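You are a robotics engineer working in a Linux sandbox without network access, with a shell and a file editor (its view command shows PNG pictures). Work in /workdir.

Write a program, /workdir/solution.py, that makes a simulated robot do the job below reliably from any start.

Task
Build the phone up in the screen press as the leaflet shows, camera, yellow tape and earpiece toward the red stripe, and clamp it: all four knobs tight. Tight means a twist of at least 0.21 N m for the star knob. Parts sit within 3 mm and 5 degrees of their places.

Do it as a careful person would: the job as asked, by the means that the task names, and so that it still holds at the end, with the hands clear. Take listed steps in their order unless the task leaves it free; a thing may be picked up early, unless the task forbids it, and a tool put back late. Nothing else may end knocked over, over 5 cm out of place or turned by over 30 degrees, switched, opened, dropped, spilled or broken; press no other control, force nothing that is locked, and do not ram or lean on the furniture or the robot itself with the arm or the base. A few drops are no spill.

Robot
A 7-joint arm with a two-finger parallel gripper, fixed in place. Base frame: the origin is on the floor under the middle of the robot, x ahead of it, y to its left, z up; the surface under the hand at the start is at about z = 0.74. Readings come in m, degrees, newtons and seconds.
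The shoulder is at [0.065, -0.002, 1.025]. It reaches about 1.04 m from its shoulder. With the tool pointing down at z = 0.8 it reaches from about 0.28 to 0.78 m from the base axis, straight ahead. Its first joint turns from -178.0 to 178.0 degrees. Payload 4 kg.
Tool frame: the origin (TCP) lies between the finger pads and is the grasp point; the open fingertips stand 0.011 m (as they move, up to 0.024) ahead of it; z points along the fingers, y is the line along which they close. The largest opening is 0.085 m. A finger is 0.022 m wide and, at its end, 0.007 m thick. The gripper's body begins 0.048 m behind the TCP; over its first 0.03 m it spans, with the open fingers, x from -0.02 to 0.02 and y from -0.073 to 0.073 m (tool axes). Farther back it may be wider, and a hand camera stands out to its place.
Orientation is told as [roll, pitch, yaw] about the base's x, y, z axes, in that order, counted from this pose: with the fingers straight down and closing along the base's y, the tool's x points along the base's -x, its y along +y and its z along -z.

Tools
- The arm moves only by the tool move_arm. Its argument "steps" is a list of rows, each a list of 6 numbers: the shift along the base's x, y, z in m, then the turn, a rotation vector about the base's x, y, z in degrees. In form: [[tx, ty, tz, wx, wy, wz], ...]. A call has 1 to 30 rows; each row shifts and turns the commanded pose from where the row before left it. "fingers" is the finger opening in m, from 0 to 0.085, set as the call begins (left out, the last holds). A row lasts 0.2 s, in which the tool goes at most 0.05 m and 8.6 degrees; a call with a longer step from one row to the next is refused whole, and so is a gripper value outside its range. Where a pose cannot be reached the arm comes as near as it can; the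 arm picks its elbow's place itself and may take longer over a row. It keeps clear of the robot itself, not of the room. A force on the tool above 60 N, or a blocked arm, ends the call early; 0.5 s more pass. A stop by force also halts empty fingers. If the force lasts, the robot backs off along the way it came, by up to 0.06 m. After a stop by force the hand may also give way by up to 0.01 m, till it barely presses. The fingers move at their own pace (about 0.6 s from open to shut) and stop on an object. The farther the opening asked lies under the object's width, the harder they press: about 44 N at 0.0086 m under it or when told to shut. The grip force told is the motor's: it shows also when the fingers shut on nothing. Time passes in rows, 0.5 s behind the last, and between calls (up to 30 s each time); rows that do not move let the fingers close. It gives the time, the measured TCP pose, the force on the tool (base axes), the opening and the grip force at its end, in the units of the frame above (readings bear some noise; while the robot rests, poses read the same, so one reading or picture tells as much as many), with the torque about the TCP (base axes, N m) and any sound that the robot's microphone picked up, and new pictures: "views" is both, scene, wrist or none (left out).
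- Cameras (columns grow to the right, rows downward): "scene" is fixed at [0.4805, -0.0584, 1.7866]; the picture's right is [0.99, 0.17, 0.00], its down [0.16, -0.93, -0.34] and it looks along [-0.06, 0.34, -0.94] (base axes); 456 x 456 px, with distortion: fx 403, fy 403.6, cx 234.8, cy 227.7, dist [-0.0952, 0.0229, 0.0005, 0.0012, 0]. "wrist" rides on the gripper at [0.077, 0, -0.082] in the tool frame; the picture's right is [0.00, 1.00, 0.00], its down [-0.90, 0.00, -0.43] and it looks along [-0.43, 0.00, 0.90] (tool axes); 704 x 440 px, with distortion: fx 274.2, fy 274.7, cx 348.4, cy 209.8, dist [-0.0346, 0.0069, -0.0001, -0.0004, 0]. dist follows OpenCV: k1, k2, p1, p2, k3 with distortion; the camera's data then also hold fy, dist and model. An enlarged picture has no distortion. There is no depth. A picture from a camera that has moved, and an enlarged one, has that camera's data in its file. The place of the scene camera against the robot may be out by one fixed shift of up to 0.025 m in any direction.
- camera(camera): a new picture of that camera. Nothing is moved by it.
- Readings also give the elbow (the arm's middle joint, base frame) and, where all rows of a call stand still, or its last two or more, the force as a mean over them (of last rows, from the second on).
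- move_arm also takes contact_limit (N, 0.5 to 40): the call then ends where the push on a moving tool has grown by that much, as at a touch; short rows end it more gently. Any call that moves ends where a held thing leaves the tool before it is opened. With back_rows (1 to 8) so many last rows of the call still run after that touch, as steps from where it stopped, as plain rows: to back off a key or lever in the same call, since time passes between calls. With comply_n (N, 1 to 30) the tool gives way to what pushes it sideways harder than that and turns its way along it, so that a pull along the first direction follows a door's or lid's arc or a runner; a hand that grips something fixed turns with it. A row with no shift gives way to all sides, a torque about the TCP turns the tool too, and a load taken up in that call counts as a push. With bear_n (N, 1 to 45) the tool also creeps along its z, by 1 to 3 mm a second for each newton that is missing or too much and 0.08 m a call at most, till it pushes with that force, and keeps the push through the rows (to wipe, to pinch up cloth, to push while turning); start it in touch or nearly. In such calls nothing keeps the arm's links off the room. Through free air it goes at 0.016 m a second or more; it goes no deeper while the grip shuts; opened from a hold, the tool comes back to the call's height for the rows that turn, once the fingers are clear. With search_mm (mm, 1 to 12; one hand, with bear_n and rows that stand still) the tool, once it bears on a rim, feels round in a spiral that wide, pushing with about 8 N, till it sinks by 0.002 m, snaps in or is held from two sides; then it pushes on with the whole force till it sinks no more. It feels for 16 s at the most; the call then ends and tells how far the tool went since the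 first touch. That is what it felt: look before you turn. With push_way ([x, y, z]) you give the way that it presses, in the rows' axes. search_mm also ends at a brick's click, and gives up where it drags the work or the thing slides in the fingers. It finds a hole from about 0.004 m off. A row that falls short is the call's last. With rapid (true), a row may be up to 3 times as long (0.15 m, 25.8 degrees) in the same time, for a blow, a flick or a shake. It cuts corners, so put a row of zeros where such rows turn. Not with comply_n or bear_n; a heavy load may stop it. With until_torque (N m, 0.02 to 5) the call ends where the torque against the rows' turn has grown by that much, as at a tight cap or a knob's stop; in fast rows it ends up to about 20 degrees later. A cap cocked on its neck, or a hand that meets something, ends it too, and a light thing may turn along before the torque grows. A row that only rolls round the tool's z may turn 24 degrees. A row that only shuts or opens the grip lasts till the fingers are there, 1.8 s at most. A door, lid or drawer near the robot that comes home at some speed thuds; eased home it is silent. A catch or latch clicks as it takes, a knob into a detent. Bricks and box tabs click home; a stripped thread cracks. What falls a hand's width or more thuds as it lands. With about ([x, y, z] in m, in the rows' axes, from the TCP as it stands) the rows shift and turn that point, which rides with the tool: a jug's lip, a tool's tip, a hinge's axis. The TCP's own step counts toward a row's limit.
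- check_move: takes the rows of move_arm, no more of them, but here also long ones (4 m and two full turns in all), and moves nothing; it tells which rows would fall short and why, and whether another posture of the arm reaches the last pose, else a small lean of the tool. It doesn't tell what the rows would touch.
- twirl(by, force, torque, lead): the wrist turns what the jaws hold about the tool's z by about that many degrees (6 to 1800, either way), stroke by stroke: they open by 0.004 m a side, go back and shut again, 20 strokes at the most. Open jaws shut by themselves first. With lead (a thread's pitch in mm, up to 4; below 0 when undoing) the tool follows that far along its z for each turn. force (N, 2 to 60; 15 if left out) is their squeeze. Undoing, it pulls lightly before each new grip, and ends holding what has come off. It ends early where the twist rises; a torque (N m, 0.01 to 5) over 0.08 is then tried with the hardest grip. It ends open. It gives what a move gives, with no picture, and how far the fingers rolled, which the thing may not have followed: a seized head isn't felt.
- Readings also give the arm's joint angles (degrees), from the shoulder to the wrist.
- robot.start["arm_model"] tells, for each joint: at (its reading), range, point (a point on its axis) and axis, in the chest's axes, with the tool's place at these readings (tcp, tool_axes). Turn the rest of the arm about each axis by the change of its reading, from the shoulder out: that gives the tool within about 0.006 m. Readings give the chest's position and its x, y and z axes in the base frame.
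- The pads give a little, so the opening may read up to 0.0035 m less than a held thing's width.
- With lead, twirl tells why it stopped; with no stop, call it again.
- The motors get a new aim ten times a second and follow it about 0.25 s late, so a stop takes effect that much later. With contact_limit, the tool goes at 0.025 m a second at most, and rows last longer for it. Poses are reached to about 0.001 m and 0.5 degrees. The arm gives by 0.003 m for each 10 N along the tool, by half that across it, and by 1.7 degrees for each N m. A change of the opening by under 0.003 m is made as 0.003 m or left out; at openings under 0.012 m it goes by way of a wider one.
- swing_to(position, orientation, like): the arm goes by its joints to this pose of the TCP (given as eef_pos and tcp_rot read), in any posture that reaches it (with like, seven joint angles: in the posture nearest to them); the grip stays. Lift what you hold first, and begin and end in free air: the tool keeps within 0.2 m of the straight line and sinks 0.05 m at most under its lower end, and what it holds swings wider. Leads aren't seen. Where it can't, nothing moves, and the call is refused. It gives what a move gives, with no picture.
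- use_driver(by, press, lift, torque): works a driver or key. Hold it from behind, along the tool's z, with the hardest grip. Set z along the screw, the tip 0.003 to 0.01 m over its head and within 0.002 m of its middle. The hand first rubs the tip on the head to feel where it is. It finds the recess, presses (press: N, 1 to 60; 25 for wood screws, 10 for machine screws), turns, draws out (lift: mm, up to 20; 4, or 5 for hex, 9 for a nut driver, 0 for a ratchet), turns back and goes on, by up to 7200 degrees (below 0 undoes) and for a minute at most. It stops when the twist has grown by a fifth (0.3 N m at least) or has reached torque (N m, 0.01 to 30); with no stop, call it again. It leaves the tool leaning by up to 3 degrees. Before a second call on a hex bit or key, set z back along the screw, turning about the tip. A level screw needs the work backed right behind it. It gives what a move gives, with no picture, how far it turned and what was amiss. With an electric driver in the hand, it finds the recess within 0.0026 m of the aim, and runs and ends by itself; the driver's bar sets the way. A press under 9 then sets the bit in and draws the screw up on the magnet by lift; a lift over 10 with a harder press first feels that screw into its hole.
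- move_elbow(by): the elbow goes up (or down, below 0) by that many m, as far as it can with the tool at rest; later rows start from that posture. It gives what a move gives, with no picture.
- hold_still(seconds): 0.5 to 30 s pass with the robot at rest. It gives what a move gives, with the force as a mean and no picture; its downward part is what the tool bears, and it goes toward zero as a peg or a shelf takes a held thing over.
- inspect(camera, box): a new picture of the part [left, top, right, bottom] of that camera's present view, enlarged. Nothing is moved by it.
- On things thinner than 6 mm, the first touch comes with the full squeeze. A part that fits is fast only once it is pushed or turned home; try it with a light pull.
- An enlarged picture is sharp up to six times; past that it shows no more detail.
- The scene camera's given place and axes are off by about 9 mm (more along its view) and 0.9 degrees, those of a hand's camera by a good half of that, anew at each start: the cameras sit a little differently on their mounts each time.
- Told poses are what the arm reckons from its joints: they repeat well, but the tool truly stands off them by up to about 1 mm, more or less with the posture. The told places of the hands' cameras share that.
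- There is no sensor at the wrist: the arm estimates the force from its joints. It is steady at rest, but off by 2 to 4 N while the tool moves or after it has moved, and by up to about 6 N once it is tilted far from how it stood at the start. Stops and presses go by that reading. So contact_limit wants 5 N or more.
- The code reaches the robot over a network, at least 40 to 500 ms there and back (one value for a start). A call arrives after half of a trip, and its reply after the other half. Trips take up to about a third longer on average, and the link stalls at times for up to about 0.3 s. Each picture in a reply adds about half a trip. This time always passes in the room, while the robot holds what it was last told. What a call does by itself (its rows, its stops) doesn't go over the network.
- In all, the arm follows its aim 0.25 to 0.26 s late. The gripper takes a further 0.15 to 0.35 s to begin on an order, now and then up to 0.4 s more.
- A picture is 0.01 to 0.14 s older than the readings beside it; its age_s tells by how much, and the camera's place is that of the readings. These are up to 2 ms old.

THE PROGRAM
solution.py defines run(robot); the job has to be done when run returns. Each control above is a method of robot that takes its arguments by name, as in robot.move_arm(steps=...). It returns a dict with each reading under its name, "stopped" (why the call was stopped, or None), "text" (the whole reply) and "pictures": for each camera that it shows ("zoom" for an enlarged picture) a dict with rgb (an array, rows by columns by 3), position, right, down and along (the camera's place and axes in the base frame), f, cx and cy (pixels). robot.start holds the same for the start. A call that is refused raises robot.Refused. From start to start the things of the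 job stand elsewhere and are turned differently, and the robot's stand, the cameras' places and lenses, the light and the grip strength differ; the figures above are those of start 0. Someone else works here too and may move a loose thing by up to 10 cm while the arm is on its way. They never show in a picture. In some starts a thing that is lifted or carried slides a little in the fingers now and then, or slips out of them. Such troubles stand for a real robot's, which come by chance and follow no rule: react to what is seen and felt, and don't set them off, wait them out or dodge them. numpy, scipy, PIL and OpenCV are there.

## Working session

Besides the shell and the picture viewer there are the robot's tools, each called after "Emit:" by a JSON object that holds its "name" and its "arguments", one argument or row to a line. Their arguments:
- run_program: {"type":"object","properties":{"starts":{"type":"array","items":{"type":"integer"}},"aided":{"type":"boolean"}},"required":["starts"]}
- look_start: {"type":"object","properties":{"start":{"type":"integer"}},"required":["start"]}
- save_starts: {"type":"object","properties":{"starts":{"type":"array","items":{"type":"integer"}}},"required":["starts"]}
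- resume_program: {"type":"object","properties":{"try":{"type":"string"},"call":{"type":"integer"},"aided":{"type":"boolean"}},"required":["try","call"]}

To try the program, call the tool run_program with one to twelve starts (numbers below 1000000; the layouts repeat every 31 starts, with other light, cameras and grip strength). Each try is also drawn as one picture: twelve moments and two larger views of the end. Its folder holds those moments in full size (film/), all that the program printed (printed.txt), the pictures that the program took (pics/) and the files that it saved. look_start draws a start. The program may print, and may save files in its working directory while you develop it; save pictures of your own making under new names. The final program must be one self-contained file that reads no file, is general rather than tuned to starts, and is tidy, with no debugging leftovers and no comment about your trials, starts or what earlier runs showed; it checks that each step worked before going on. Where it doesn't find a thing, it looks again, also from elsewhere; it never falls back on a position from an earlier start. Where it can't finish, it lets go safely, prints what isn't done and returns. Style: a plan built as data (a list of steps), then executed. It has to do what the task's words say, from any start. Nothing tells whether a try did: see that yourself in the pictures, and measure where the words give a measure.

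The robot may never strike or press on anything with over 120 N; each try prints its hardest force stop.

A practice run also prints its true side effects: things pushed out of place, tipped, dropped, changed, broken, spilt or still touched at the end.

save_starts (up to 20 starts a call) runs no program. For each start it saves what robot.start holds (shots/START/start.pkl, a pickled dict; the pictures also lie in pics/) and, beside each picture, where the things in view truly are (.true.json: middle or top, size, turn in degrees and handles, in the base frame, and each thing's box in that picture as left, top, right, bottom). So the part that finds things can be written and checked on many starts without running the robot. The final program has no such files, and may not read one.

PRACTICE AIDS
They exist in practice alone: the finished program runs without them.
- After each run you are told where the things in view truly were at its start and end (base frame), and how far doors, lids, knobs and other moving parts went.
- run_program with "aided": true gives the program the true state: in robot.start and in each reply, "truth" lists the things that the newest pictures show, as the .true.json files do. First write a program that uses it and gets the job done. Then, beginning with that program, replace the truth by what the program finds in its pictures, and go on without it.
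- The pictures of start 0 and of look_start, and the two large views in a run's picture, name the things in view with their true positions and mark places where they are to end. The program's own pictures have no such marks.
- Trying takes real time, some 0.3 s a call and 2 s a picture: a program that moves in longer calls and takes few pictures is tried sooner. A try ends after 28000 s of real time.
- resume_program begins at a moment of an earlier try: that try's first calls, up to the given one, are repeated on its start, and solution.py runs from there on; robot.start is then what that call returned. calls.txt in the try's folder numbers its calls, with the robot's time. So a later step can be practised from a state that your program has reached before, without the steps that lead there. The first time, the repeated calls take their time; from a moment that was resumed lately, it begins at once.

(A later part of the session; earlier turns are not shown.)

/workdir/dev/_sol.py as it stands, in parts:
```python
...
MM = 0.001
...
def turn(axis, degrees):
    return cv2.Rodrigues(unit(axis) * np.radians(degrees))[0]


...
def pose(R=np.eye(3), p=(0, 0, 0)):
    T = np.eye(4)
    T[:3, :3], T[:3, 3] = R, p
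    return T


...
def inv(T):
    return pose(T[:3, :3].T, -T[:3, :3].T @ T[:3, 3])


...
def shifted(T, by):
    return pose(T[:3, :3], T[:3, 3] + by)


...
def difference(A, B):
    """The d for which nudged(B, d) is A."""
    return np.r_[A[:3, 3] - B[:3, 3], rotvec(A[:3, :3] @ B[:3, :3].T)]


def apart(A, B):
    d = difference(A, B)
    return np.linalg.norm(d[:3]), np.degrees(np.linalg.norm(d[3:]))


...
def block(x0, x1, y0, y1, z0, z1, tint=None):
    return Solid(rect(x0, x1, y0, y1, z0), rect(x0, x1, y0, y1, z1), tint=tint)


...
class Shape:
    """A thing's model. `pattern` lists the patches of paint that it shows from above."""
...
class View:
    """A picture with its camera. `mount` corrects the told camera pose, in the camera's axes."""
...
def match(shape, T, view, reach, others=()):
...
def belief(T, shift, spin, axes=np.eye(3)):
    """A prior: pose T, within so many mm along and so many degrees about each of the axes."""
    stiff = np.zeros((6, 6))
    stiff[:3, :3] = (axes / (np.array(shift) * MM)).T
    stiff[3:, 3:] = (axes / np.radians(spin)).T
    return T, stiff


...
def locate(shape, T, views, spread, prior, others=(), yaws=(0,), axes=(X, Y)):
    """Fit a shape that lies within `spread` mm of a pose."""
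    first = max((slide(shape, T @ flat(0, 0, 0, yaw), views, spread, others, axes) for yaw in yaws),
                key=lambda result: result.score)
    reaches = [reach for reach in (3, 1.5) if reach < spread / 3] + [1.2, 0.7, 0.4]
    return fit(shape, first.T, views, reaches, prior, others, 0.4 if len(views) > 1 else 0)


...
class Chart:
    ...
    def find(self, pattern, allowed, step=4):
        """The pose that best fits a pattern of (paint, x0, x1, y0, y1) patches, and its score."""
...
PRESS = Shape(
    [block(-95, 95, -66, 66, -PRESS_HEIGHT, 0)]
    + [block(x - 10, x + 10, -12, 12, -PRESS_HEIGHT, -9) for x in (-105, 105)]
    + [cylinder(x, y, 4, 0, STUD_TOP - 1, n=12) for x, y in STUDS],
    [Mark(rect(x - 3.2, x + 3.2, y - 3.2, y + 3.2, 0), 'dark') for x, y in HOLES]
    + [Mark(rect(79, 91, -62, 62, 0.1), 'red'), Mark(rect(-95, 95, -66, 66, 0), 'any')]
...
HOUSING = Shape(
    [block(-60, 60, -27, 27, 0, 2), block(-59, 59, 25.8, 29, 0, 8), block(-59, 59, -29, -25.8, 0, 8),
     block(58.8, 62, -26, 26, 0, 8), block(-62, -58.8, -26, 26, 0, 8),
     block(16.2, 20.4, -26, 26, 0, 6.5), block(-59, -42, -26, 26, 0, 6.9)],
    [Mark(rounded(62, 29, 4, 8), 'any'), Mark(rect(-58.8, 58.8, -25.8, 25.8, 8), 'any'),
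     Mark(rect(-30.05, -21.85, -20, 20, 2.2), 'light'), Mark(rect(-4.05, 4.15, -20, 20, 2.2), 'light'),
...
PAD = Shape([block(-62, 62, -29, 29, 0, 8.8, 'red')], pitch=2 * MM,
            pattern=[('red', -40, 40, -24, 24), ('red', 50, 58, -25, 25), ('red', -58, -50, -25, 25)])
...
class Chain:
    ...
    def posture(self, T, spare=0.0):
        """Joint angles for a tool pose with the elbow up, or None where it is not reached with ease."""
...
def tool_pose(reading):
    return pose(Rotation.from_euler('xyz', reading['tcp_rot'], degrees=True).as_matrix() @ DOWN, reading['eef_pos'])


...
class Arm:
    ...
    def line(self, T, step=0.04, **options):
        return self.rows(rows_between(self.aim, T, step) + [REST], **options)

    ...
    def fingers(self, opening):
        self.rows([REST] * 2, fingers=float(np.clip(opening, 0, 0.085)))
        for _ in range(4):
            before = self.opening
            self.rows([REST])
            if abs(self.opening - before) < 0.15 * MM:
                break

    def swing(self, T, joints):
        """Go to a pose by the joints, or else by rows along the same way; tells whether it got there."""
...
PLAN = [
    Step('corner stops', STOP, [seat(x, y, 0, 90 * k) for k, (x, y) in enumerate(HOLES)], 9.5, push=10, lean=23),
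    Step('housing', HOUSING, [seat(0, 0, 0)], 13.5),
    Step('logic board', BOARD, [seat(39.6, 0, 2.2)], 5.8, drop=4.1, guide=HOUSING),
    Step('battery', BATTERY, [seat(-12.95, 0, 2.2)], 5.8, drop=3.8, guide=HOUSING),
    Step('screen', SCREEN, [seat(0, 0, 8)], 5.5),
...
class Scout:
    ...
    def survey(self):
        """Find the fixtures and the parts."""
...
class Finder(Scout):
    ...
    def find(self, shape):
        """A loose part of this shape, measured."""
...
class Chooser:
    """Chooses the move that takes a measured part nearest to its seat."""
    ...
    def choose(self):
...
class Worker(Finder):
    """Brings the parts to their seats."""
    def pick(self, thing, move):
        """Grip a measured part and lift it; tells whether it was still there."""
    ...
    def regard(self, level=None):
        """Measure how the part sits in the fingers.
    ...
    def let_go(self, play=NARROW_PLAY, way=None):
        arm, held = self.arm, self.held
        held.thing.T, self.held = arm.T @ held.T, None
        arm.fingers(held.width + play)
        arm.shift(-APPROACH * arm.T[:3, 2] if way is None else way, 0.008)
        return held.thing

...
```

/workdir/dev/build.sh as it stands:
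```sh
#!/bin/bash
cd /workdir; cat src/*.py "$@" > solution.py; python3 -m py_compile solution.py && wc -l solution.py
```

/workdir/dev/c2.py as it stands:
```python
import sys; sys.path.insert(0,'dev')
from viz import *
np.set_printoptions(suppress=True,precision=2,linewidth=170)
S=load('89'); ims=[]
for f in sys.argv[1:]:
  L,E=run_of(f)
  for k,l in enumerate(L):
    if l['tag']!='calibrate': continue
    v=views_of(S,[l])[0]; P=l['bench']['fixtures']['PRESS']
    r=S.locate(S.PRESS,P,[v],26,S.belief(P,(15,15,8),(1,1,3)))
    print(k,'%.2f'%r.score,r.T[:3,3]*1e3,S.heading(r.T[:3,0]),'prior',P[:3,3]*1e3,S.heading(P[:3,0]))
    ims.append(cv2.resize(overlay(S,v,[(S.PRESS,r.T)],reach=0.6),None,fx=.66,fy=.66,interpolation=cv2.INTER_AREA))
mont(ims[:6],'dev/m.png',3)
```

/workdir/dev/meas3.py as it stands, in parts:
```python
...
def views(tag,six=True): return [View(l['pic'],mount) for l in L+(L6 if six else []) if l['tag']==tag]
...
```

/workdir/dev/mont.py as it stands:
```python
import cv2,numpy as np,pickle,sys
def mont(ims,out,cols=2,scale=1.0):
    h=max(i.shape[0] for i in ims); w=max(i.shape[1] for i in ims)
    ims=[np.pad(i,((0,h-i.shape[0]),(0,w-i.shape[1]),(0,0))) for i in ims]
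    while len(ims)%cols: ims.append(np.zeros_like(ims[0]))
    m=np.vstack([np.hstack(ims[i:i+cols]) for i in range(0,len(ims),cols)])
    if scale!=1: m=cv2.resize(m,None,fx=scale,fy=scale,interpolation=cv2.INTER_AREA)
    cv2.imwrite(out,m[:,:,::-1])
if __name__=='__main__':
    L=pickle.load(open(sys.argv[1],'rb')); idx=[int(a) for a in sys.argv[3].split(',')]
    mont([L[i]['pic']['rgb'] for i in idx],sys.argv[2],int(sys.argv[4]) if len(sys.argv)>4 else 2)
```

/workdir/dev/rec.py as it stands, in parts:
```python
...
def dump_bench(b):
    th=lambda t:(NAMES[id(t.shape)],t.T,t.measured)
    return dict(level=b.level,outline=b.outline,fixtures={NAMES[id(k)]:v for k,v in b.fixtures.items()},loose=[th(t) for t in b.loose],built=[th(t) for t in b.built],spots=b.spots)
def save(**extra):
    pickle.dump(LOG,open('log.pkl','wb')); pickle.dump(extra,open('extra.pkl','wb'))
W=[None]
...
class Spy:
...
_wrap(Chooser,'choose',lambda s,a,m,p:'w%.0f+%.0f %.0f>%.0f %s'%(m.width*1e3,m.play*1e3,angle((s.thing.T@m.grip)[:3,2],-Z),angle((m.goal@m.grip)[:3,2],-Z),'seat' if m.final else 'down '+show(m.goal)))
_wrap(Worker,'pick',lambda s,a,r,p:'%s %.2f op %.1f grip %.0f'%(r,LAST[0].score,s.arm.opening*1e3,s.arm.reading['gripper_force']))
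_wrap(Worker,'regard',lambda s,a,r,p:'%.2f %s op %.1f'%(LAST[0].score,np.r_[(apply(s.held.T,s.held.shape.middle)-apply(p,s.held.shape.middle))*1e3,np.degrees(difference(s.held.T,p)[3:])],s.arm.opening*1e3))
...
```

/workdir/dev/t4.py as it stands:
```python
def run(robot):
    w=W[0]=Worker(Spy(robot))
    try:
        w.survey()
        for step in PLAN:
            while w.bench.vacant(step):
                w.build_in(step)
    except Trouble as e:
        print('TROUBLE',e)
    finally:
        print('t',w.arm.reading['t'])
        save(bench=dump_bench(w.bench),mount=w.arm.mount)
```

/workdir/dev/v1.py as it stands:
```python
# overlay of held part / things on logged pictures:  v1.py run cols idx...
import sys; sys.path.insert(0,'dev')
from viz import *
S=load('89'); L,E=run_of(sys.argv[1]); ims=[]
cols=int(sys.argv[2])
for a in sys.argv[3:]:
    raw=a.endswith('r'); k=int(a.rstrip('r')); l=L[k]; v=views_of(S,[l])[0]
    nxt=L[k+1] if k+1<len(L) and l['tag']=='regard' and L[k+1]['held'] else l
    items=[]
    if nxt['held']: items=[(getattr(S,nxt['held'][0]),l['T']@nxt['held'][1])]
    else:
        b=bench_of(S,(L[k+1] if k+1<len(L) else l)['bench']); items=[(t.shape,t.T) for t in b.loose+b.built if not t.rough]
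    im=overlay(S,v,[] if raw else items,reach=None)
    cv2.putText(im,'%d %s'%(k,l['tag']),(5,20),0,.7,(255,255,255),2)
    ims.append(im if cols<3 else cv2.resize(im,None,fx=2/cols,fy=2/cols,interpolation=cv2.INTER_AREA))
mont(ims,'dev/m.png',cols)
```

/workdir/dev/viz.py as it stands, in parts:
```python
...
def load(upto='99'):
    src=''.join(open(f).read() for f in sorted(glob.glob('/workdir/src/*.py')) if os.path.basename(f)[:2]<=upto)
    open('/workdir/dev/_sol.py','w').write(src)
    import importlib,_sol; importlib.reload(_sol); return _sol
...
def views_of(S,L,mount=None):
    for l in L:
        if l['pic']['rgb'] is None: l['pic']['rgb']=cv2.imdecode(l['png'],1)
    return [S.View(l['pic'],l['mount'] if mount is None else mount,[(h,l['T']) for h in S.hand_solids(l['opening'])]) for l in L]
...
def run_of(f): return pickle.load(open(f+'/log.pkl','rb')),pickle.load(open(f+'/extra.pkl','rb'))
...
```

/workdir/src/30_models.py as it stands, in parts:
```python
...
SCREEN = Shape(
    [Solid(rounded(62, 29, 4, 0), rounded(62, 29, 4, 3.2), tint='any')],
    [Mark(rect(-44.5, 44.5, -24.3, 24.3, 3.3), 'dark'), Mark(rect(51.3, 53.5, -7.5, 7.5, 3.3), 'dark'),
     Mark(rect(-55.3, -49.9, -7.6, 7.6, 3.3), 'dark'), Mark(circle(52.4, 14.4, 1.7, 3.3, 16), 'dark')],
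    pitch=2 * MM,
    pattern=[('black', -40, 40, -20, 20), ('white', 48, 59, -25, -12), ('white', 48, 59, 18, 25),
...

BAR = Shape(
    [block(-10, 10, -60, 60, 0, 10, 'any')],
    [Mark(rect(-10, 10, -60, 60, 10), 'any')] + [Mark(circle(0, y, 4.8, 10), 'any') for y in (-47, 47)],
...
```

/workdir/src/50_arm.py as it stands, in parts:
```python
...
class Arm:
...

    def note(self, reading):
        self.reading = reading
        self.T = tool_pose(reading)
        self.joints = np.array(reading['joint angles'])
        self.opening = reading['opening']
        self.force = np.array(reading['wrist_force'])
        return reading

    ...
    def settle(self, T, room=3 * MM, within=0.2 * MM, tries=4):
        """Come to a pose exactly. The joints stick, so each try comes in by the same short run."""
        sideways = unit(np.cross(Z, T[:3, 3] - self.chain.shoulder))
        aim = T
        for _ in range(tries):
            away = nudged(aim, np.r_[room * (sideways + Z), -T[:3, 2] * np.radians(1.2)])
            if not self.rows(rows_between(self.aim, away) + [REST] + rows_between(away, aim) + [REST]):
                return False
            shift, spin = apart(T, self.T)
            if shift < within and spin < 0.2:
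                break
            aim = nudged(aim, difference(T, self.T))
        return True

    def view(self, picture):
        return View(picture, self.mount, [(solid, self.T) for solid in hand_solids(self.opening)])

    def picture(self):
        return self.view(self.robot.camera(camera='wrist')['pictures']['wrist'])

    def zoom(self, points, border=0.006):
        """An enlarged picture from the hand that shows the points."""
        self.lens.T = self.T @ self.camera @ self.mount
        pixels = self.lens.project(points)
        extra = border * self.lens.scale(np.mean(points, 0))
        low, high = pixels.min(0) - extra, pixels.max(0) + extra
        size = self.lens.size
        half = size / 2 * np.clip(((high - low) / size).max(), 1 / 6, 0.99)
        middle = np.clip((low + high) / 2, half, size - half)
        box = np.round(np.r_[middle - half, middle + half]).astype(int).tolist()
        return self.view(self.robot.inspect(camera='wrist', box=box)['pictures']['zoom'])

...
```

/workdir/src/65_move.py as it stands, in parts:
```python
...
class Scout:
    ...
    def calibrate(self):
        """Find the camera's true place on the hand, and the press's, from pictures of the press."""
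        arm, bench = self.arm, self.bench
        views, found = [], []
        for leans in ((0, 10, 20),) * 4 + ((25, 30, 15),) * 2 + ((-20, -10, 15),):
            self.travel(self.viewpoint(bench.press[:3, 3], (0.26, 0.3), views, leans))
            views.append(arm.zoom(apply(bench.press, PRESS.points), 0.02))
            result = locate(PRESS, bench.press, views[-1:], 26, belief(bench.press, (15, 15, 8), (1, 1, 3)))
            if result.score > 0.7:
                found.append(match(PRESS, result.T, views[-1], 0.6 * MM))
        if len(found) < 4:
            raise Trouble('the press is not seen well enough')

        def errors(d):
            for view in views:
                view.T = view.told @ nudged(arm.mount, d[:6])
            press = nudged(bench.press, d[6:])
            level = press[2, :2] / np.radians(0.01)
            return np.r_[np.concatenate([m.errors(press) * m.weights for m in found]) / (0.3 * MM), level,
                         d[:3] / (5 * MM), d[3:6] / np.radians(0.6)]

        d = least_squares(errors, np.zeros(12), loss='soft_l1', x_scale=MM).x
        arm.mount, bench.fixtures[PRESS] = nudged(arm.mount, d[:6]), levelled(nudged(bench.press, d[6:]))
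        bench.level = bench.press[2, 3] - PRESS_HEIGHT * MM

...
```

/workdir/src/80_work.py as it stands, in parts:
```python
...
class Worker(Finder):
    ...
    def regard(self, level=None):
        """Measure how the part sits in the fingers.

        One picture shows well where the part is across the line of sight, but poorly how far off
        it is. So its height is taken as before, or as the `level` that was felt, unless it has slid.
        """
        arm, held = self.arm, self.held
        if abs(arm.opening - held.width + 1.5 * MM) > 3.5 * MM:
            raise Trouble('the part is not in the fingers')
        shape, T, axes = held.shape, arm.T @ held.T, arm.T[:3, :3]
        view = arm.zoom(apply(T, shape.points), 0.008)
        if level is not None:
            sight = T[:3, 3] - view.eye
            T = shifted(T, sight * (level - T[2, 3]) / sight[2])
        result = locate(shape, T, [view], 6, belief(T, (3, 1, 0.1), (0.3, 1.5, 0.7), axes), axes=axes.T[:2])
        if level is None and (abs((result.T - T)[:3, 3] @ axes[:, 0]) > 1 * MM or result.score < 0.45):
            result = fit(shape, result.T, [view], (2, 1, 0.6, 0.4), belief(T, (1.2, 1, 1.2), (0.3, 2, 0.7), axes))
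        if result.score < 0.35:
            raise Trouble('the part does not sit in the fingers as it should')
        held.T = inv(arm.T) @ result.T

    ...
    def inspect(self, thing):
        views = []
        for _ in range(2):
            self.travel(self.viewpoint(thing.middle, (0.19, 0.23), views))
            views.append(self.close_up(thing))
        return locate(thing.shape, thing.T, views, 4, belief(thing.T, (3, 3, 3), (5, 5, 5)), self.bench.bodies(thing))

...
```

View /workdir/dev/m.png

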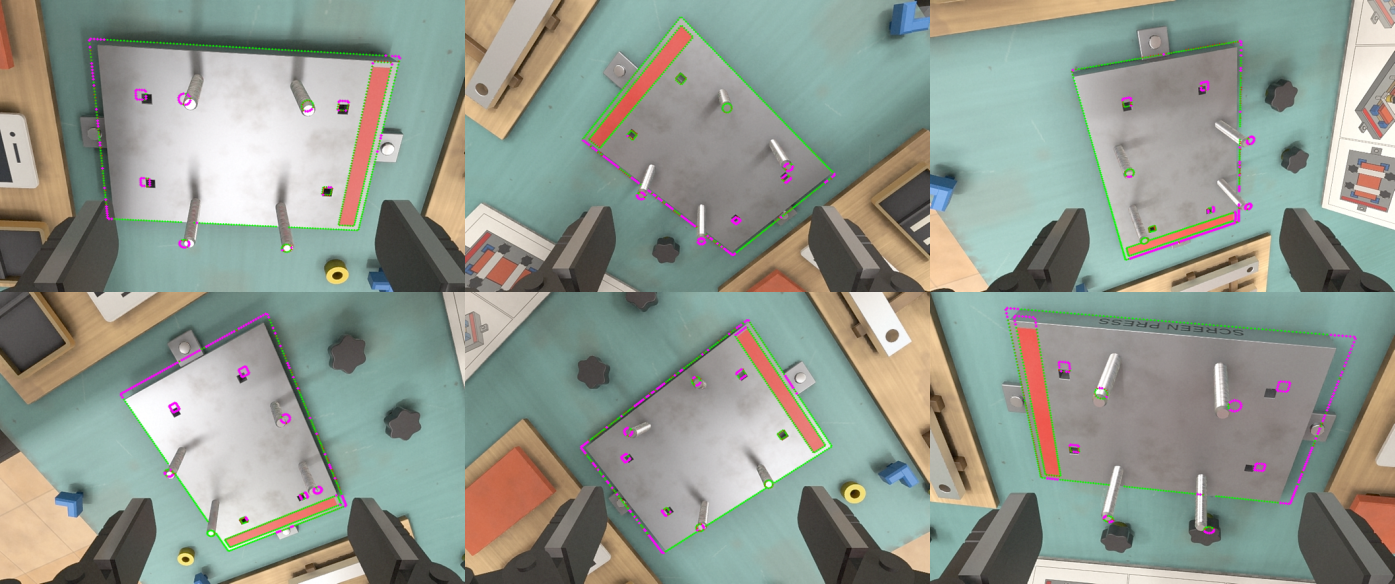

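```bash
cd /workdir
python3 - <<'E'
p='/workdir/src/65_move.py'; s=open(p).read()
old=s[s.index("            result = locate(PRESS, bench.press, views[-1:]"):s.index("        if len(found) < 4:")]
new='''            starts = (shifted(bench.press, depth * MM * views[-1].T[:3, 2]) for depth in (-14, -7, 0, 7, 14))
            result = max((locate(PRESS, T, views[-1:], 24, belief(T, (15, 15, 8), (1, 1, 3))) for T in starts),
                         key=lambda result: result.score)
            if result.score > 0.75:
                found.append(match(PRESS, result.T, views[-1], 0.6 * MM))
'''
s=s.replace(old,new)
open(p,'w').write(s)
p='/workdir/dev/c2.py'; s=open(p).read()
s=s.replace("r=S.locate(S.PRESS,P,[v],26,S.belief(P,(15,15,8),(1,1,3)))","rs=[S.locate(S.PRESS,T,[v],24,S.belief(T,(15,15,8),(1,1,3))) for T in (S.shifted(P,d*1e-3*v.T[:3,2]) for d in (-14,-7,0,7,14))]; r=max(rs,key=lambda r:r.score); print([round(float(x.score),2) for x in rs],end=' ')")
open(p,'w').write(s)
E
time python3 dev/c2.py runs/016_start13; dev/build.sh dev/rec.py dev/t4.py
```

```text
[0.43, 0.49, 0.68, 0.99, 0.99] 9 0.99 [478.56 217.25 747.73] -44.63814462478161 prior [477.2  224.89 758.  ] -45.0
[0.4, 0.62, 0.76, 0.97, 0.97] 10 0.97 [467.8  217.13 747.91] -44.60506973811387 prior [477.2  224.89 758.  ] -45.0
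[0.39, 0.5, 0.58, 0.87, 0.86] 11 0.87 [478.82 225.79 750.01] -44.57824020243709 prior [477.2  224.89 758.  ] -45.0
[0.44, 0.45, 0.6, 0.99, 0.99] 12 0.99 [477.54 222.84 747.84] -44.630074333831594 prior [477.2  224.89 758.  ] -45.0
[0.39, 0.47, 0.61, 0.97, 0.97] 13 0.97 [478.49 215.81 748.22] -44.72296003306984 prior [477.2  224.89 758.  ] -45.0
[0.26, 0.52, 0.53, 0.98, 0.98] 14 0.98 [470.39 222.73 747.02] -44.54059350929878 prior [477.2  224.89 758.  ] -45.0
[0.49, 0.48, 0.51, 0.98, 0.98] 15 0.98 [472.79 212.42 748.14] -44.61886995550812 prior [477.2  224.89 758.  ] -45.0
1928 solution.py
real	0m2.341s
user	0m2.457s
sys	0m0.109s
```

Emit:
{"name": "run_program", "arguments": {
  "starts": [13]
}}

```text
start 13: the program ran to its end; ended at 480 s after 245 calls; force stops 0; side effects: none; picture: runs/017_start13/film.png
truly, at the start (base frame, m): gold phone housing middle [0.253, 0.294, 0.76], turned -44.0 degrees; blue logic board middle [0.169, 0.418, 0.758], turned -44.0 degrees; flat phone battery middle [0.245, 0.497, 0.758], turned -44.0 degrees; new phone screen middle [0.316, 0.359, 0.758], turned -44.0 degrees; orange pressure pad middle [0.378, 0.423, 0.76], turned -44.0 degrees; blue corner stop middle [0.32, 0.111, 0.751], turned 6.0 degrees; blue corner stop middle [0.807, 0.027, 0.759], turned 161.0 degrees; blue corner stop middle [0.476, 0.041, 0.751], turned -43.0 degrees; blue corner stop middle [0.586, -0.134, 0.746], turned -163.0 degrees; clamp bar middle [0.624, 0.119, 0.761], turned -45.0 degrees; clamp bar middle [0.663, 0.079, 0.761], turned -45.0 degrees; yellow spacer middle [0.615, -0.052, 0.753], turned 50.0 degrees; yellow spacer middle [0.677, -0.012, 0.753], turned 140.0 degrees; yellow spacer middle [0.452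, 0.07, 0.745], turned 128.0 degrees; yellow spacer middle [0.469, -0.005, 0.749], turned -78.0 degrees; star knob middle [0.525, 0.332, 0.75], turned 121.0 degrees
truly, at the end (base frame, m): gold phone housing middle [0.365, 0.301, 0.763], turned -44.0 degrees; blue logic board middle [0.169, 0.418, 0.758], turned -44.0 degrees; flat phone battery middle [0.245, 0.497, 0.758], turned -44.0 degrees; new phone screen middle [0.316, 0.359, 0.758], turned -44.0 degrees; orange pressure pad middle [0.378, 0.423, 0.76], turned -44.0 degrees; blue corner stop middle [0.497, 0.156, 0.76], turned -135.0 degrees; blue corner stop middle [0.411, 0.242, 0.76], turned 135.0 degrees; blue corner stop middle [0.451, 0.282, 0.76], turned 45.0 degrees; blue corner stop middle [0.537, 0.196, 0.76], turned -45.0 degrees; clamp bar middle [0.624, 0.119, 0.761], turned -45.0 degrees; clamp bar middle [0.663, 0.079, 0.761], turned -45.0 degrees; yellow spacer middle [0.615, -0.052, 0.753], turned 50.0 degrees; yellow spacer middle [0.677, -0.012, 0.753], turned 140.0 degrees; yellow spacer middle [0.452, 0.07, 0.745], turned 128.0 degrees; yellow spacer middle [0.469, -0.005, 0.749], turned -78.0 degrees; star knob middle [0.525, 0.332, 0.75], turned 121.0 degrees
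rt 1.1 lag [0.   0.   4.12] F [-2.2 -0.5  5.5]
 let_go #84 [-65.1  33.5   1.1] yaw -90.0 tilt 0.3 F [-2.2 -0.5  5.5]
 inspect #92 p30 0.81 [0.12 0.16 0.5 ] [ 0.6  0.2 -0.3]
 examine_small #98 p33 STOP True [800.6  25.3 757.7] yaw -19.2 tilt 0.0
 choose #98 p33 w21+12 5>5 seat
 pick #107 p34 True 0.76 op 20.6 grip 27
 regard #108 p35 0.61 [ 0.35 -0.62  0.02 -0.01 -0.21 -0.07] op 20.6
 sight #111 p36 0.99 [-0.35  0.7  -0.12] [-0. -0.  0.]
 regard #112 p37 0.63 [-0.1   0.31 -0.    0.    0.04  0.06] op 20.6
 lower #123 p37 short 0.8 lag [0.1  0.   3.79] F [-1.7 -1.4  6.7]
 let_go #123 [-66.1 -31.4   0.7] yaw 0.0 tilt 0.2 F [-1.7 -1.4  6.7]
 inspect #131 p39 0.81 [-0.   -0.46  0.46] [-0.2  0.1  0.3]
 examine_small #137 p42 STOP True [ 583.9 -139.   749.1] yaw 17.9 tilt 42.7
 choose #137 p42 w21+6 34>15 seat
 pick #141 p43 False 0.35 op 27.3 grip 0
 examine_small #146 p46 STOP True [ 583.8 -139.1  749.1] yaw 18.1 tilt 42.7
 choose #146 p46 w21+6 34>15 seat
 pick #156 p47 True 0.64 op 20.6 grip 26
 regard #157 p48 0.69 [ 0.42 -0.12  0.09 -0.02 -1.04 -0.04] op 20.6
 sight #161 p49 0.97 [0.13 0.56 0.08] [-0.  0.  0.]
 regard #162 p50 0.74 [ 0.94 -0.26 -0.01 -0.02  0.18  0.05] op 20.6
 lower #170 p50 short 8.4 lag [0.19 0.04 4.69] F [-2.9  1.6  6.4]
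 regard #171 p51 0.55 [ 0.61  0.28 -0.89 -0.01 -0.45 -0.  ] op 20.6
 lower #181 p51 short 1.4 lag [ 0.2  -0.    3.55] F [-1.8  3.1  6. ]
 let_go #181 [64.9 32.2  1.6] yaw -179.9 tilt 0.4 F [-1.8  3.1  6. ]
 inspect #189 p53 0.86 [-0.55 -0.14  0.39] [-0.   0.4 -0.2]
 examine_small #195 p56 STOP True [323.8 116.7 749.7] yaw -173.2 tilt 0.0
 choose #195 p56 w21+12 0>0 seat
 pick #204 p57 True 0.87 op 20.6 grip 32
 regard #205 p58 0.52 [ 0.17 -1.35 -0.01 -0.02 -0.24 -0.09] op 20.6
 sight #208 p59 1.00 [-0.05  0.41 -0.08] [0.  0.  0.1]
 regard #209 p60 0.58 [-0.8   1.67 -0.    0.01 -0.02 -0.12] op 20.6
 lower #220 p60 short 0.7 lag [ 0.   -0.    3.67] F [-2.   1.1  5.7]
 let_go #220 [ 65.1 -32.7   0.6] yaw 90.2 tilt 0.4 F [-2.   1.1  5.7]
 inspect #228 p62 0.72 [-0.5  -0.33  0.86] [-0.4  2.1  0.3]
 examine_flat #234 p65 HOUSING True [252.6 294.5 756.2] yaw -43.7 tilt 0.0 0.99
 choose #234 p65 w58+12 0>0 seat
 pick #243 p66 True 0.93 op 58.1 grip 32
 regard #244 p67 0.90 [-0.08 -0.76 -0.07 -0.01  0.19  0.02] op 58.1
   #245 swing_to {} -> the held thing left the tool; the commanded pose is now the measured one [378.7 300.6 811.4] F [-1.6, 2.0, 0.6] M [-0.08, 0.06, 0.05] op 49.3  
TROUBLE the arm was stopped on its way
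t 479.6
```

```bash
cd /workdir; cat > dev/t5.py <<'E'
def run(robot):
    w=W[0]=Worker(Spy(robot)); arm=w.arm
    try:
        w.survey()
        for shape in (HOUSING,PAD):
            step=[s for s in PLAN if s.shape is shape][0]
            thing=w.find(shape); m=Chooser(arm.chain,w.bench,thing,step).choose(); w.pick(thing,m); w.regard()
            A=arm.aim; B=pose(A[:3,:3],turn(Z,-12)@A[:3,3]+0.01*Z)
            try:
                for k in range(8):
                    T=(B,A)[k%2]
                    if (k<4)==(shape is HOUSING): arm.line(T,0.02); how='rows'
                    else: arm.swing(T,arm.chain.posture(T)); how='swing'
                    print(how,'t %.1f'%arm.reading['t'],'grip',arm.reading['gripper_force'],end=''); w.regard()
                arm.line(thing.T@inv(w.held.T),0.005); w.let_go()
            except Trouble as e:
                print('TROUBLE',e); w.held=None; arm.fingers(0.085)
    except Trouble as e:
        print('TROUBLE',e)
    finally:
        save(bench=dump_bench(w.bench),mount=w.arm.mount)
E
dev/build.sh dev/rec.py dev/t5.py
```

```text
1937 solution.py
```

Emit:
{"name": "run_program", "arguments": {
  "starts": [13,1]
}}

```text
start 13: the program ran to its end; ended at 198 s after 102 calls; force stops 0; side effects: none; picture: runs/018_start13/film.png
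truly, at the start (base frame, m): gold phone housing middle [0.253, 0.294, 0.76], turned -44.0 degrees; blue logic board middle [0.169, 0.418, 0.758], turned -44.0 degrees; flat phone battery middle [0.245, 0.497, 0.758], turned -44.0 degrees; new phone screen middle [0.316, 0.359, 0.758], turned -44.0 degrees; orange pressure pad middle [0.378, 0.423, 0.76], turned -44.0 degrees; blue corner stop middle [0.32, 0.111, 0.751], turned 6.0 degrees; blue corner stop middle [0.807, 0.027, 0.759], turned 161.0 degrees; blue corner stop middle [0.476, 0.041, 0.751], turned -43.0 degrees; blue corner stop middle [0.586, -0.134, 0.746], turned -163.0 degrees; clamp bar middle [0.624, 0.119, 0.761], turned -45.0 degrees; clamp bar middle [0.663, 0.079, 0.761], turned -45.0 degrees; yellow spacer middle [0.615, -0.052, 0.753], turned 50.0 degrees; yellow spacer middle [0.677, -0.012, 0.753], turned 140.0 degrees; yellow spacer middle [0.452, 0.07, 0.745], turned 128.0 degrees; yellow spacer middle [0.469, -0.005, 0.749], turned -78.0 degrees; star knob middle [0.525, 0.332, 0.75], turned 121.0 degrees
truly, at the end (base frame, m): gold phone housing middle [0.253, 0.294, 0.76], turned -44.0 degrees; blue logic board middle [0.169, 0.418, 0.758], turned -44.0 degrees; flat phone battery middle [0.245, 0.497, 0.758], turned -44.0 degrees; new phone screen middle [0.316, 0.359, 0.758], turned -44.0 degrees; orange pressure pad middle [0.38, 0.425, 0.76], turned -44.0 degrees; blue corner stop middle [0.32, 0.111, 0.751], turned 6.0 degrees; blue corner stop middle [0.807, 0.027, 0.759], turned 161.0 degrees; blue corner stop middle [0.476, 0.041, 0.751], turned -43.0 degrees; blue corner stop middle [0.586, -0.134, 0.746], turned -163.0 degrees; clamp bar middle [0.624, 0.119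, 0.761], turned -45.0 degrees; clamp bar middle [0.663, 0.079, 0.761], turned -45.0 degrees; yellow spacer middle [0.615, -0.052, 0.753], turned 50.0 degrees; yellow spacer middle [0.677, -0.012, 0.753], turned 140.0 degrees; yellow spacer middle [0.452, 0.07, 0.745], turned 128.0 degrees; yellow spacer middle [0.469, -0.005, 0.749], turned -78.0 degrees; star knob middle [0.525, 0.332, 0.75], turned 121.0 degrees
 calibrate #32 p15 [473.2 219.2 758.5] yaw -44.9 tilt 0.0
 examine_flat #37 p18 HOUSING True [252.8 294.3 756.5] yaw -43.9 tilt 0.0 0.93
 choose #37 p18 w58+12 0>0 seat
 pick #46 p19 True 0.94 op 58.1 grip 33
 regard #47 p20 0.81 [ 0.08 -0.28 -0.04 -0.06 -0.38 -0.21] op 58.1
rows t 121.2 grip 31.9 regard #49 p21 0.89 [ 0.36 -0.25 -0.05 -0.04  0.45  0.11] op 58.1
rows t 123.6 grip 32.4 regard #51 p22 0.80 [-0.43  0.25 -0.05 -0.06 -0.6  -0.23] op 58.1
rows t 126.0 grip 32.7 regard #53 p23 0.91 [ 0.24  0.01 -0.06 -0.04  0.53  0.25] op 58.1
rows t 128.3 grip 32.3 regard #55 p24 0.92 [-0.06 -0.1  -0.08 -0.05  0.17 -0.01] op 58.1
swing t 130.5 grip 32.6 regard #57 p25 0.90 [ 0.52 -0.41 -0.01  0.   -0.22 -0.09] op 58.1
swing t 132.6 grip 31.8 regard #59 p26 0.53 [-0.82  1.1  -0.03  0.02 -1.31  0.16] op 58.1
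swing t 134.7 grip 31.8 regard #61 p27 0.91 [ 0.54 -0.49 -0.   -0.01  1.38 -0.07] op 58.1
swing t 136.8 grip 32.5 regard #63 p28 0.81 [-0.55 -0.15 -0.05 -0.04 -0.48 -0.15] op 58.1
 let_go #64 [-208.9 -102.2   -1.3] yaw 1.1 tilt 0.3 F [-1.2  1.5  2. ]
 examine_flat #72 p31 PAD True [377.8 423.4 756.5] yaw -43.9 tilt 0.0 0.78
 choose #72 p31 w58+12 0>0 seat
 pick #81 p32 True 0.86 op 56.0 grip 31
 regard #82 p33 0.58 [ 0.01  0.77  0.    0.   -0.32  0.22] op 56.0
swing t 174.9 grip 31.5 regard #84 p34 0.62 [-0.36  0.12  0.    0.   -0.04  0.03] op 56.0
swing t 176.8 grip 31.2 regard #86 p35 0.59 [ 0.01 -0.02  0.    0.   -0.06 -0.07] op 56.0
swing t 178.8 grip 30.7 regard #88 p36 0.51 [ 0.46 -2.06  0.01 -0.   -0.07  0.09] op 56.0
swing t 180.8 grip 31.3 regard #90 p37 0.66 [-0.21 -0.78  0.    0.01  0.62  0.11] op 56.0
rows t 183.4 grip 31.1 regard #92 p38 0.66 [ 0.16  0.16 -0.    0.01  0.22 -0.06] op 56.0
rows t 185.9 grip 31.5 regard #94 p39 0.64 [-0.46  0.26 -0.    0.01  0.25 -0.08] op 56.0
rows t 188.5 grip 31.1 regard #96 p40 0.63 [ 0.73  0.15 -0.    0.   -0.01  0.01] op 56.0
rows t 191.1 grip 30.8 regard #98 p41 0.65 [-0.51 -0.41  0.    0.    0.06 -0.02] op 56.0
 let_go #99 [-211.4   77.9   -1.4] yaw 0.7 tilt 0.3 F [-1.6  1.4  0.4]

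start 1: the program ran to its end; ended at 184 s after 98 calls; force stops 0; side effects: none; picture: runs/018_start1/film.png
truly, at the start (base frame, m): gold phone housing middle [0.144, 0.496, 0.76], turned -41.0 degrees; blue logic board middle [0.053, 0.615, 0.758], turned -41.0 degrees; flat phone battery middle [0.125, 0.698, 0.758], turned -41.0 degrees; new phone screen middle [0.203, 0.564, 0.758], turned -41.0 degrees; orange pressure pad middle [0.262, 0.632, 0.76], turned -41.0 degrees; blue corner stop middle [0.433, 0.447, 0.751], turned 15.0 degrees; blue corner stop middle [0.475, 0.027, 0.751], turned -149.0 degrees; blue corner stop middle [0.375, 0.135, 0.746], turned -69.0 degrees; blue corner stop middle [0.628, -0.029, 0.748], turned -41.0 degrees; clamp bar middle [0.518, 0.295, 0.761], turned -45.0 degrees; clamp bar middle [0.557, 0.256, 0.761], turned -45.0 degrees; yellow spacer middle [0.528, 0.161, 0.753], turned 116.0 degrees; yellow spacer middle [0.662, 0.09, 0.753], turned 14.0 degrees; yellow spacer middle [0.668, 0.217, 0.753], turned -93.0 degrees; yellow spacer middle [0.61, 0.17, 0.753], turned 63.0 degrees; star knob middle [0.339, 0.262, 0.75], turned -76.0 degrees
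truly, at the end (base frame, m): gold phone housing middle [0.146, 0.497, 0.76], turned -39.0 degrees; blue logic board middle [0.053, 0.615, 0.758], turned -41.0 degrees; flat phone battery middle [0.125, 0.698, 0.758], turned -41.0 degrees; new phone screen middle [0.203, 0.564, 0.758], turned -41.0 degrees; orange pressure pad middle [0.262, 0.632, 0.76], turned -41.0 degrees; blue corner stop middle [0.433, 0.447, 0.751], turned 15.0 degrees; blue corner stop middle [0.475, 0.027, 0.751], turned -149.0 degrees; blue corner stop middle [0.375, 0.135, 0.746], turned -69.0 degrees; blue corner stop middle [0.628, -0.029, 0.748], turned -41.0 degrees; clamp bar middle [0.518, 0.295, 0.761], turned -45.0 degrees; clamp bar middle [0.557, 0.256, 0.761], turned -45.0 degrees; yellow spacer middle [0.528, 0.161, 0.753], turned 116.0 degrees; yellow spacer middle [0.662, 0.09, 0.753], turned 14.0 degrees; yellow spacer middle [0.668, 0.217, 0.753], turned -93.0 degrees; yellow spacer middle [0.61, 0.17, 0.753], turned 63.0 degrees; star knob middle [0.339, 0.262, 0.75], turned -76.0 degrees
 calibrate #28 p13 [367.5 396.3 757.6] yaw -45.1 tilt 0.0
 examine_flat #33 p16 HOUSING True [143.8 496.5 755.6] yaw -41.2 tilt 0.0 0.94
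 choose #33 p16 w58+12 0>0 seat
 pick #42 p17 True 0.89 op 58.1 grip 24
 regard #43 p18 0.83 [-0.09 -0.08  0.02  0.01  0.18  0.12] op 58.1
rows t 105.0 grip 25.1 regard #45 p19 0.89 [ 0.2   0.28 -0.   -0.03 -0.1  -0.04] op 58.1
rows t 107.5 grip 24.7 regard #47 p20 0.84 [-0.21 -0.08  0.01 -0.02  0.1   0.02] op 58.1
rows t 110.0 grip 25.1 regard #49 p21 0.85 [ 0.24 -0.22 -0.   -0.02 -0.04 -0.02] op 58.1
rows t 112.5 grip 24.2 regard #51 p22 0.82 [-0.32  0.36 -0.03 -0.03 -0.03  0.03] op 58.1
swing t 114.4 grip 24.2 regard #53 p23 0.76 [-0.52  0.12 -0.07 -0.05 -0.21 -0.11] op 58.1
swing t 116.3 grip 24.5 regard #55 p24 0.83 [ 0.9   0.01 -0.02  0.01  0.3   0.09] op 58.1
swing t 118.2 grip 23.7 regard #57 p25 0.45 [ 0.76  0.07  1.44  0.03 -1.34  0.74] op 58.1
swing t 120.1 grip 23.7 regard #59 p26 0.50 [-0.32  0.46  0.02  0.06 -0.15 -0.08] op 58.1
   #60 move_arm {} -> stopped in row 7: the held thing left the tool; the commanded pose is now the measured one [144.6 495.7 785.2] F [-0.3, 0.4, 2.6] M [-0.29, -0.07, -0.05] op 47.2  
 let_go #60 [-229.1  -87.1    4.5] yaw 3.9 tilt 0.3 F [-0.3  0.4  2.6]
 examine_flat #68 p29 PAD True [262.  632.4 755.6] yaw -41.1 tilt 0.0 0.74
 choose #68 p29 w58+12 0>0 seat
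 pick #77 p30 True 0.50 op 56.2 grip 23
 regard #78 p31 0.63 [-0.26  0.9   0.    0.01  0.8  -0.21] op 56.2
swing t 159.2 grip 23.7 regard #80 p32 0.53 [ 0.33 -1.55  0.01 -0.02 -0.25 -0.26] op 56.2
swing t 161.1 grip 23.6 regard #82 p33 0.64 [-0.37  1.83  0.01  0.01 -0.47  0.51] op 56.2
swing t 163.0 grip 23.2 regard #84 p34 0.65 [ 0.43 -2.51  0.01  0.    0.9  -0.16] op 56.2
swing t 165.0 grip 23.1 regard #86 p35 0.77 [-0.5   2.7   0.01  0.03 -0.37  0.31] op 56.2
rows t 167.9 grip 23.8 regard #88 p36 0.56 [ 0.24 -2.36  0.01  0.   -0.04 -0.23] op 56.2
rows t 171.0 grip 23.6 regard #90 p37 0.68 [-0.27  2.24  0.   -0.   -0.43  0.19] op 56.2
rows t 173.9 grip 23.5 regard #92 p38 0.52 [ 0.31 -2.19  0.02 -0.03  0.61 -0.57] op 56.2
rows t 176.8 grip 24.0 regard #94 p39 0.82 [ 0.05  2.08  0.01  0.01 -0.67  0.43] op 56.2
 let_go #95 [-241.4   92.4   -1. ] yaw 4.1 tilt 0.1 F [0.6 0.9 1. ]
```

```bash
cd /workdir; cat > dev/h2.py <<'E'
import sys; sys.path.insert(0,'dev')
from viz import *
np.set_printoptions(suppress=True,precision=2,linewidth=170)
S=load('89'); L,E=run_of(sys.argv[1]); V=views_of(S,L); cam=S.inv(L[0]['T'])@V[0].told
st=pickle.load(open('shots/1/start.pkl','rb')); cam=S.inv(S.tool_pose(st))@S.View(st['pictures']['wrist']).told
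for k,(l,v) in enumerate(zip(L,V)):
    if k%3==0 or l['tag']=='regard' and k>30:
        d=S.difference(S.inv(l['T'])@v.told,cam); print(k,l['tag'],d[:3]*1e3,np.degrees(d[3:]),l['pic'].get('age_s'))
print(L[-1]['pic'].keys())
E
python3 dev/h2.py runs/018_start1; python3 dev/v1.py runs/018_start1 3 24 25 26 34 35 36
```

```text
0 sweep [ 0.27 -0.78 -0.23] [-0.02  0.04 -0.01] 0.019
3 sweep [-0.7  -0.57 -0.1 ] [ 0.09  0.01 -0.5 ] 0.022
6 sweep [-0.29 -1.08 -0.27] [-0.02  0.04 -0.02] 0.022
9 calibrate [ 0.5  -0.21 -0.05] [ 0.01 -0.05  0.02] 0.044
12 calibrate [-0.79  0.26 -0.4 ] [0.04 0.1  0.01] 0.046
15 examine_flat [-0.55 -0.87  0.13] [ 0.   -0.04  0.22] 0.026
18 regard [ 0.2  -0.34 -0.  ] [ 0.07 -0.    0.04] 0.018
21 regard [ 0.42 -0.4  -0.  ] [ 0.07 -0.    0.05] 0.045
24 regard [ 0.31  0.1  -0.34] [0.08 0.09 0.02] 0.035
27 examine_flat [ 0.13  0.03 -0.03] [ 0.03 -0.04  0.04] 0.022
30 pick [ 0.23 -0.22 -0.07] [ 0.05  0.   -0.02] 0.045
31 regard [ 0.17 -0.44  0.23] [0.03 0.   0.01] 0.014
32 regard [ 0.59 -0.28  0.06] [-0.01 -0.08 -0.02] 0.043
33 regard [ 0.12 -0.28 -0.5 ] [0.01 0.03 0.05] 0.031
34 regard [ 0.61 -0.17  0.44] [ 0.1  -0.06 -0.02] 0.026
35 regard [-0.1  -0.22 -0.  ] [0.02 0.06 0.04] 0.024
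36 regard [ 0.26 -0.27 -0.2 ] [0.   0.04 0.06] 0.04
37 regard [ 0.04 -0.21 -0.4 ] [-0.01  0.03  0.06] 0.035
38 regard [ 0.2  -0.48  0.  ] [-0.02  0.04  0.08] 0.041
39 regard [ 0.4  -0.39 -0.5 ] [ 0.01  0.04 -0.04] 0.037
dict_keys(['position', 'right', 'down', 'along', 'f', 'cx', 'cy', 'age_s', 'rgb'])
```

View /workdir/dev/m.png

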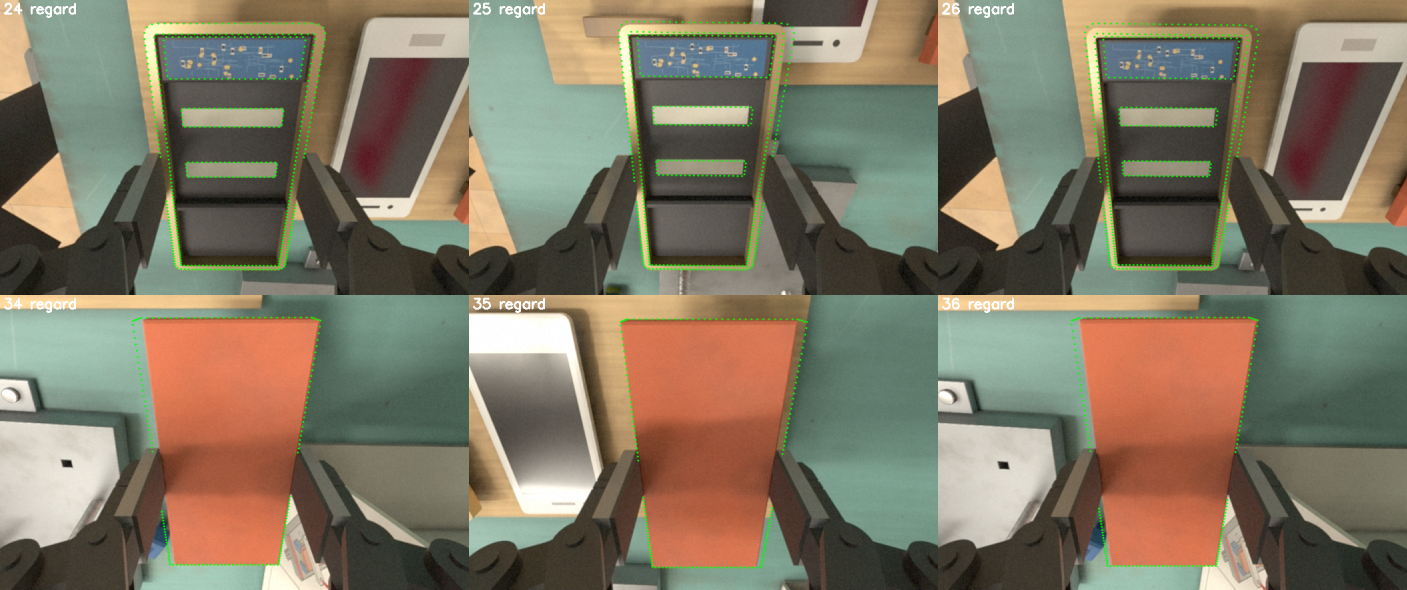

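```bash
cd /workdir
python3 - <<'E'
p='/workdir/src/50_arm.py'; s=open(p).read()
s=s.replace('''    def picture(self):
        return self.view(self.robot.camera(camera='wrist')['pictures']['wrist'])
''','''    def rest(self):
        """Wait till the arm has crept to its aim."""
        if not self.still:
            self.note(self.robot.hold_still(seconds=0.6), True)

    def picture(self):
        self.rest()
        return self.view(self.note(self.robot.camera(camera='wrist'), True)['pictures']['wrist'])
''')
s=s.replace('''        self.lens.T = self.T @ self.camera @ self.mount
''','''        self.rest()
        self.lens.T = self.T @ self.camera @ self.mount
''')
s=s.replace("return self.view(self.robot.inspect(camera='wrist', box=box)['pictures']['zoom'])","return self.view(self.note(self.robot.inspect(camera='wrist', box=box), True)['pictures']['zoom'])")
s=s.replace('''    def note(self, reading):
        self.reading = reading
''','''    def note(self, reading, still=False):
        self.reading, self.still = reading, still
''')
s=s.replace('''            shift, spin = apart(T, self.T)
            if shift < within''','''            self.rest()
            shift, spin = apart(T, self.T)
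            if shift < within''')
open(p,'w').write(s)
p='/workdir/src/80_work.py'; s=open(p).read()
s=s.replace('''        shape, T, axes = held.shape, arm.T @ held.T, arm.T[:3, :3]
''','''        arm.rest()
        shape, T, axes = SQUASHED_PAD if held.shape is PAD else held.shape, arm.T @ held.T, arm.T[:3, :3]
''')
open(p,'w').write(s)
p='/workdir/src/30_models.py'; s=open(p).read()
s=s.replace('''
BAR = Shape(''','''SQUASHED_PAD = Shape([block(-62, 62, -27.5, 27.5, 0, 8.8, 'red')], pitch=2 * MM)

BAR = Shape(''')
open(p,'w').write(s)
p='/workdir/dev/t5.py'; s=open(p).read()
s=s.replace("print(how,'t %.1f'%arm.reading['t'],'grip',arm.reading['gripper_force'],end='')","a=arm.T; arm.rest(); b=arm.T; arm.still=False; arm.rest(); print(how,(b-a)[:3,3]*1e3,(arm.T-b)[:3,3]*1e3,(arm.T-T)[:3,3]*1e3,end='')").replace("(HOUSING,PAD)","(HOUSING,PAD,SCREEN)").replace("range(8)","range(6)").replace("k<4","k<3")
open(p,'w').write(s)
E
dev/build.sh dev/rec.py dev/t5.py
```

```text
1947 solution.py
```

Emit:
{"name": "run_program", "arguments": {
  "starts": [1]
}}

```text
start 1: the program crashed; ended at 5 s after 3 calls; force stops 0; side effects: none; picture: runs/019_start1/film.png
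truly, at the start (base frame, m): gold phone housing middle [0.144, 0.496, 0.76], turned -41.0 degrees; blue logic board middle [0.053, 0.615, 0.758], turned -41.0 degrees; flat phone battery middle [0.125, 0.698, 0.758], turned -41.0 degrees; new phone screen middle [0.203, 0.564, 0.758], turned -41.0 degrees; orange pressure pad middle [0.262, 0.632, 0.76], turned -41.0 degrees; blue corner stop middle [0.433, 0.447, 0.751], turned 15.0 degrees; blue corner stop middle [0.475, 0.027, 0.751], turned -149.0 degrees; blue corner stop middle [0.375, 0.135, 0.746], turned -69.0 degrees; blue corner stop middle [0.628, -0.029, 0.748], turned -41.0 degrees; clamp bar middle [0.518, 0.295, 0.761], turned -45.0 degrees; clamp bar middle [0.557, 0.256, 0.761], turned -45.0 degrees; yellow spacer middle [0.528, 0.161, 0.753], turned 116.0 degrees; yellow spacer middle [0.662, 0.09, 0.753], turned 14.0 degrees; yellow spacer middle [0.668, 0.217, 0.753], turned -93.0 degrees; yellow spacer middle [0.61, 0.17, 0.753], turned 63.0 degrees; star knob middle [0.339, 0.262, 0.75], turned -76.0 degrees
truly, at the end (base frame, m): gold phone housing middle [0.144, 0.496, 0.76], turned -41.0 degrees; blue logic board middle [0.053, 0.615, 0.758], turned -41.0 degrees; flat phone battery middle [0.125, 0.698, 0.758], turned -41.0 degrees; new phone screen middle [0.203, 0.564, 0.758], turned -41.0 degrees; orange pressure pad middle [0.262, 0.632, 0.76], turned -41.0 degrees; blue corner stop middle [0.433, 0.447, 0.751], turned 15.0 degrees; blue corner stop middle [0.475, 0.027, 0.751], turned -149.0 degrees; blue corner stop middle [0.375, 0.135, 0.746], turned -69.0 degrees; blue corner stop middle [0.628, -0.029, 0.748], turned -41.0 degrees; clamp bar middle [0.518, 0.295,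 0.761], turned -45.0 degrees; clamp bar middle [0.557, 0.256, 0.761], turned -45.0 degrees; yellow spacer middle [0.528, 0.161, 0.753], turned 116.0 degrees; yellow spacer middle [0.662, 0.09, 0.753], turned 14.0 degrees; yellow spacer middle [0.668, 0.217, 0.753], turned -93.0 degrees; yellow spacer middle [0.61, 0.17, 0.753], turned 63.0 degrees; star knob middle [0.339, 0.262, 0.75], turned -76.0 degrees
Traceback (most recent call last):
  File "solution.py", line 1930, in run
    w.survey()
    ~~~~~~~~^^
  File "solution.py", line 1485, in survey
    views += self.sweep(out)
             ~~~~~~~~~~^^^^^
  File "solution.py", line 1904, in g
    try: r=f(self,*a,**k)
           ~^^^^^^^^^^^^^
  File "solution.py", line 1446, in sweep
    views.append(self.arm.picture())
                 ~~~~~~~~~~~~~~~~^^
  File "solution.py", line 1046, in picture
    return self.view(self.note(self.robot.camera(camera='wrist'), True)['pictures']['wrist'])
                     ~~~~~~~~~^^^^^^^^^^^^^^^^^^^^^^^^^^^^^^^^^^^^^^^^^
  File "solution.py", line 975, in note
    self.T = tool_pose(reading)
             ~~~~~~~~~^^^^^^^^^
  File "solution.py", line 949, in tool_pose
    return pose(Rotation.from_euler('xyz', reading['tcp_rot'], degrees=True).as_matrix() @ DOWN, reading['eef_pos'])
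                                           ~~~~~~~^^^^^^^^^^^
KeyError: 'tcp_rot'
```

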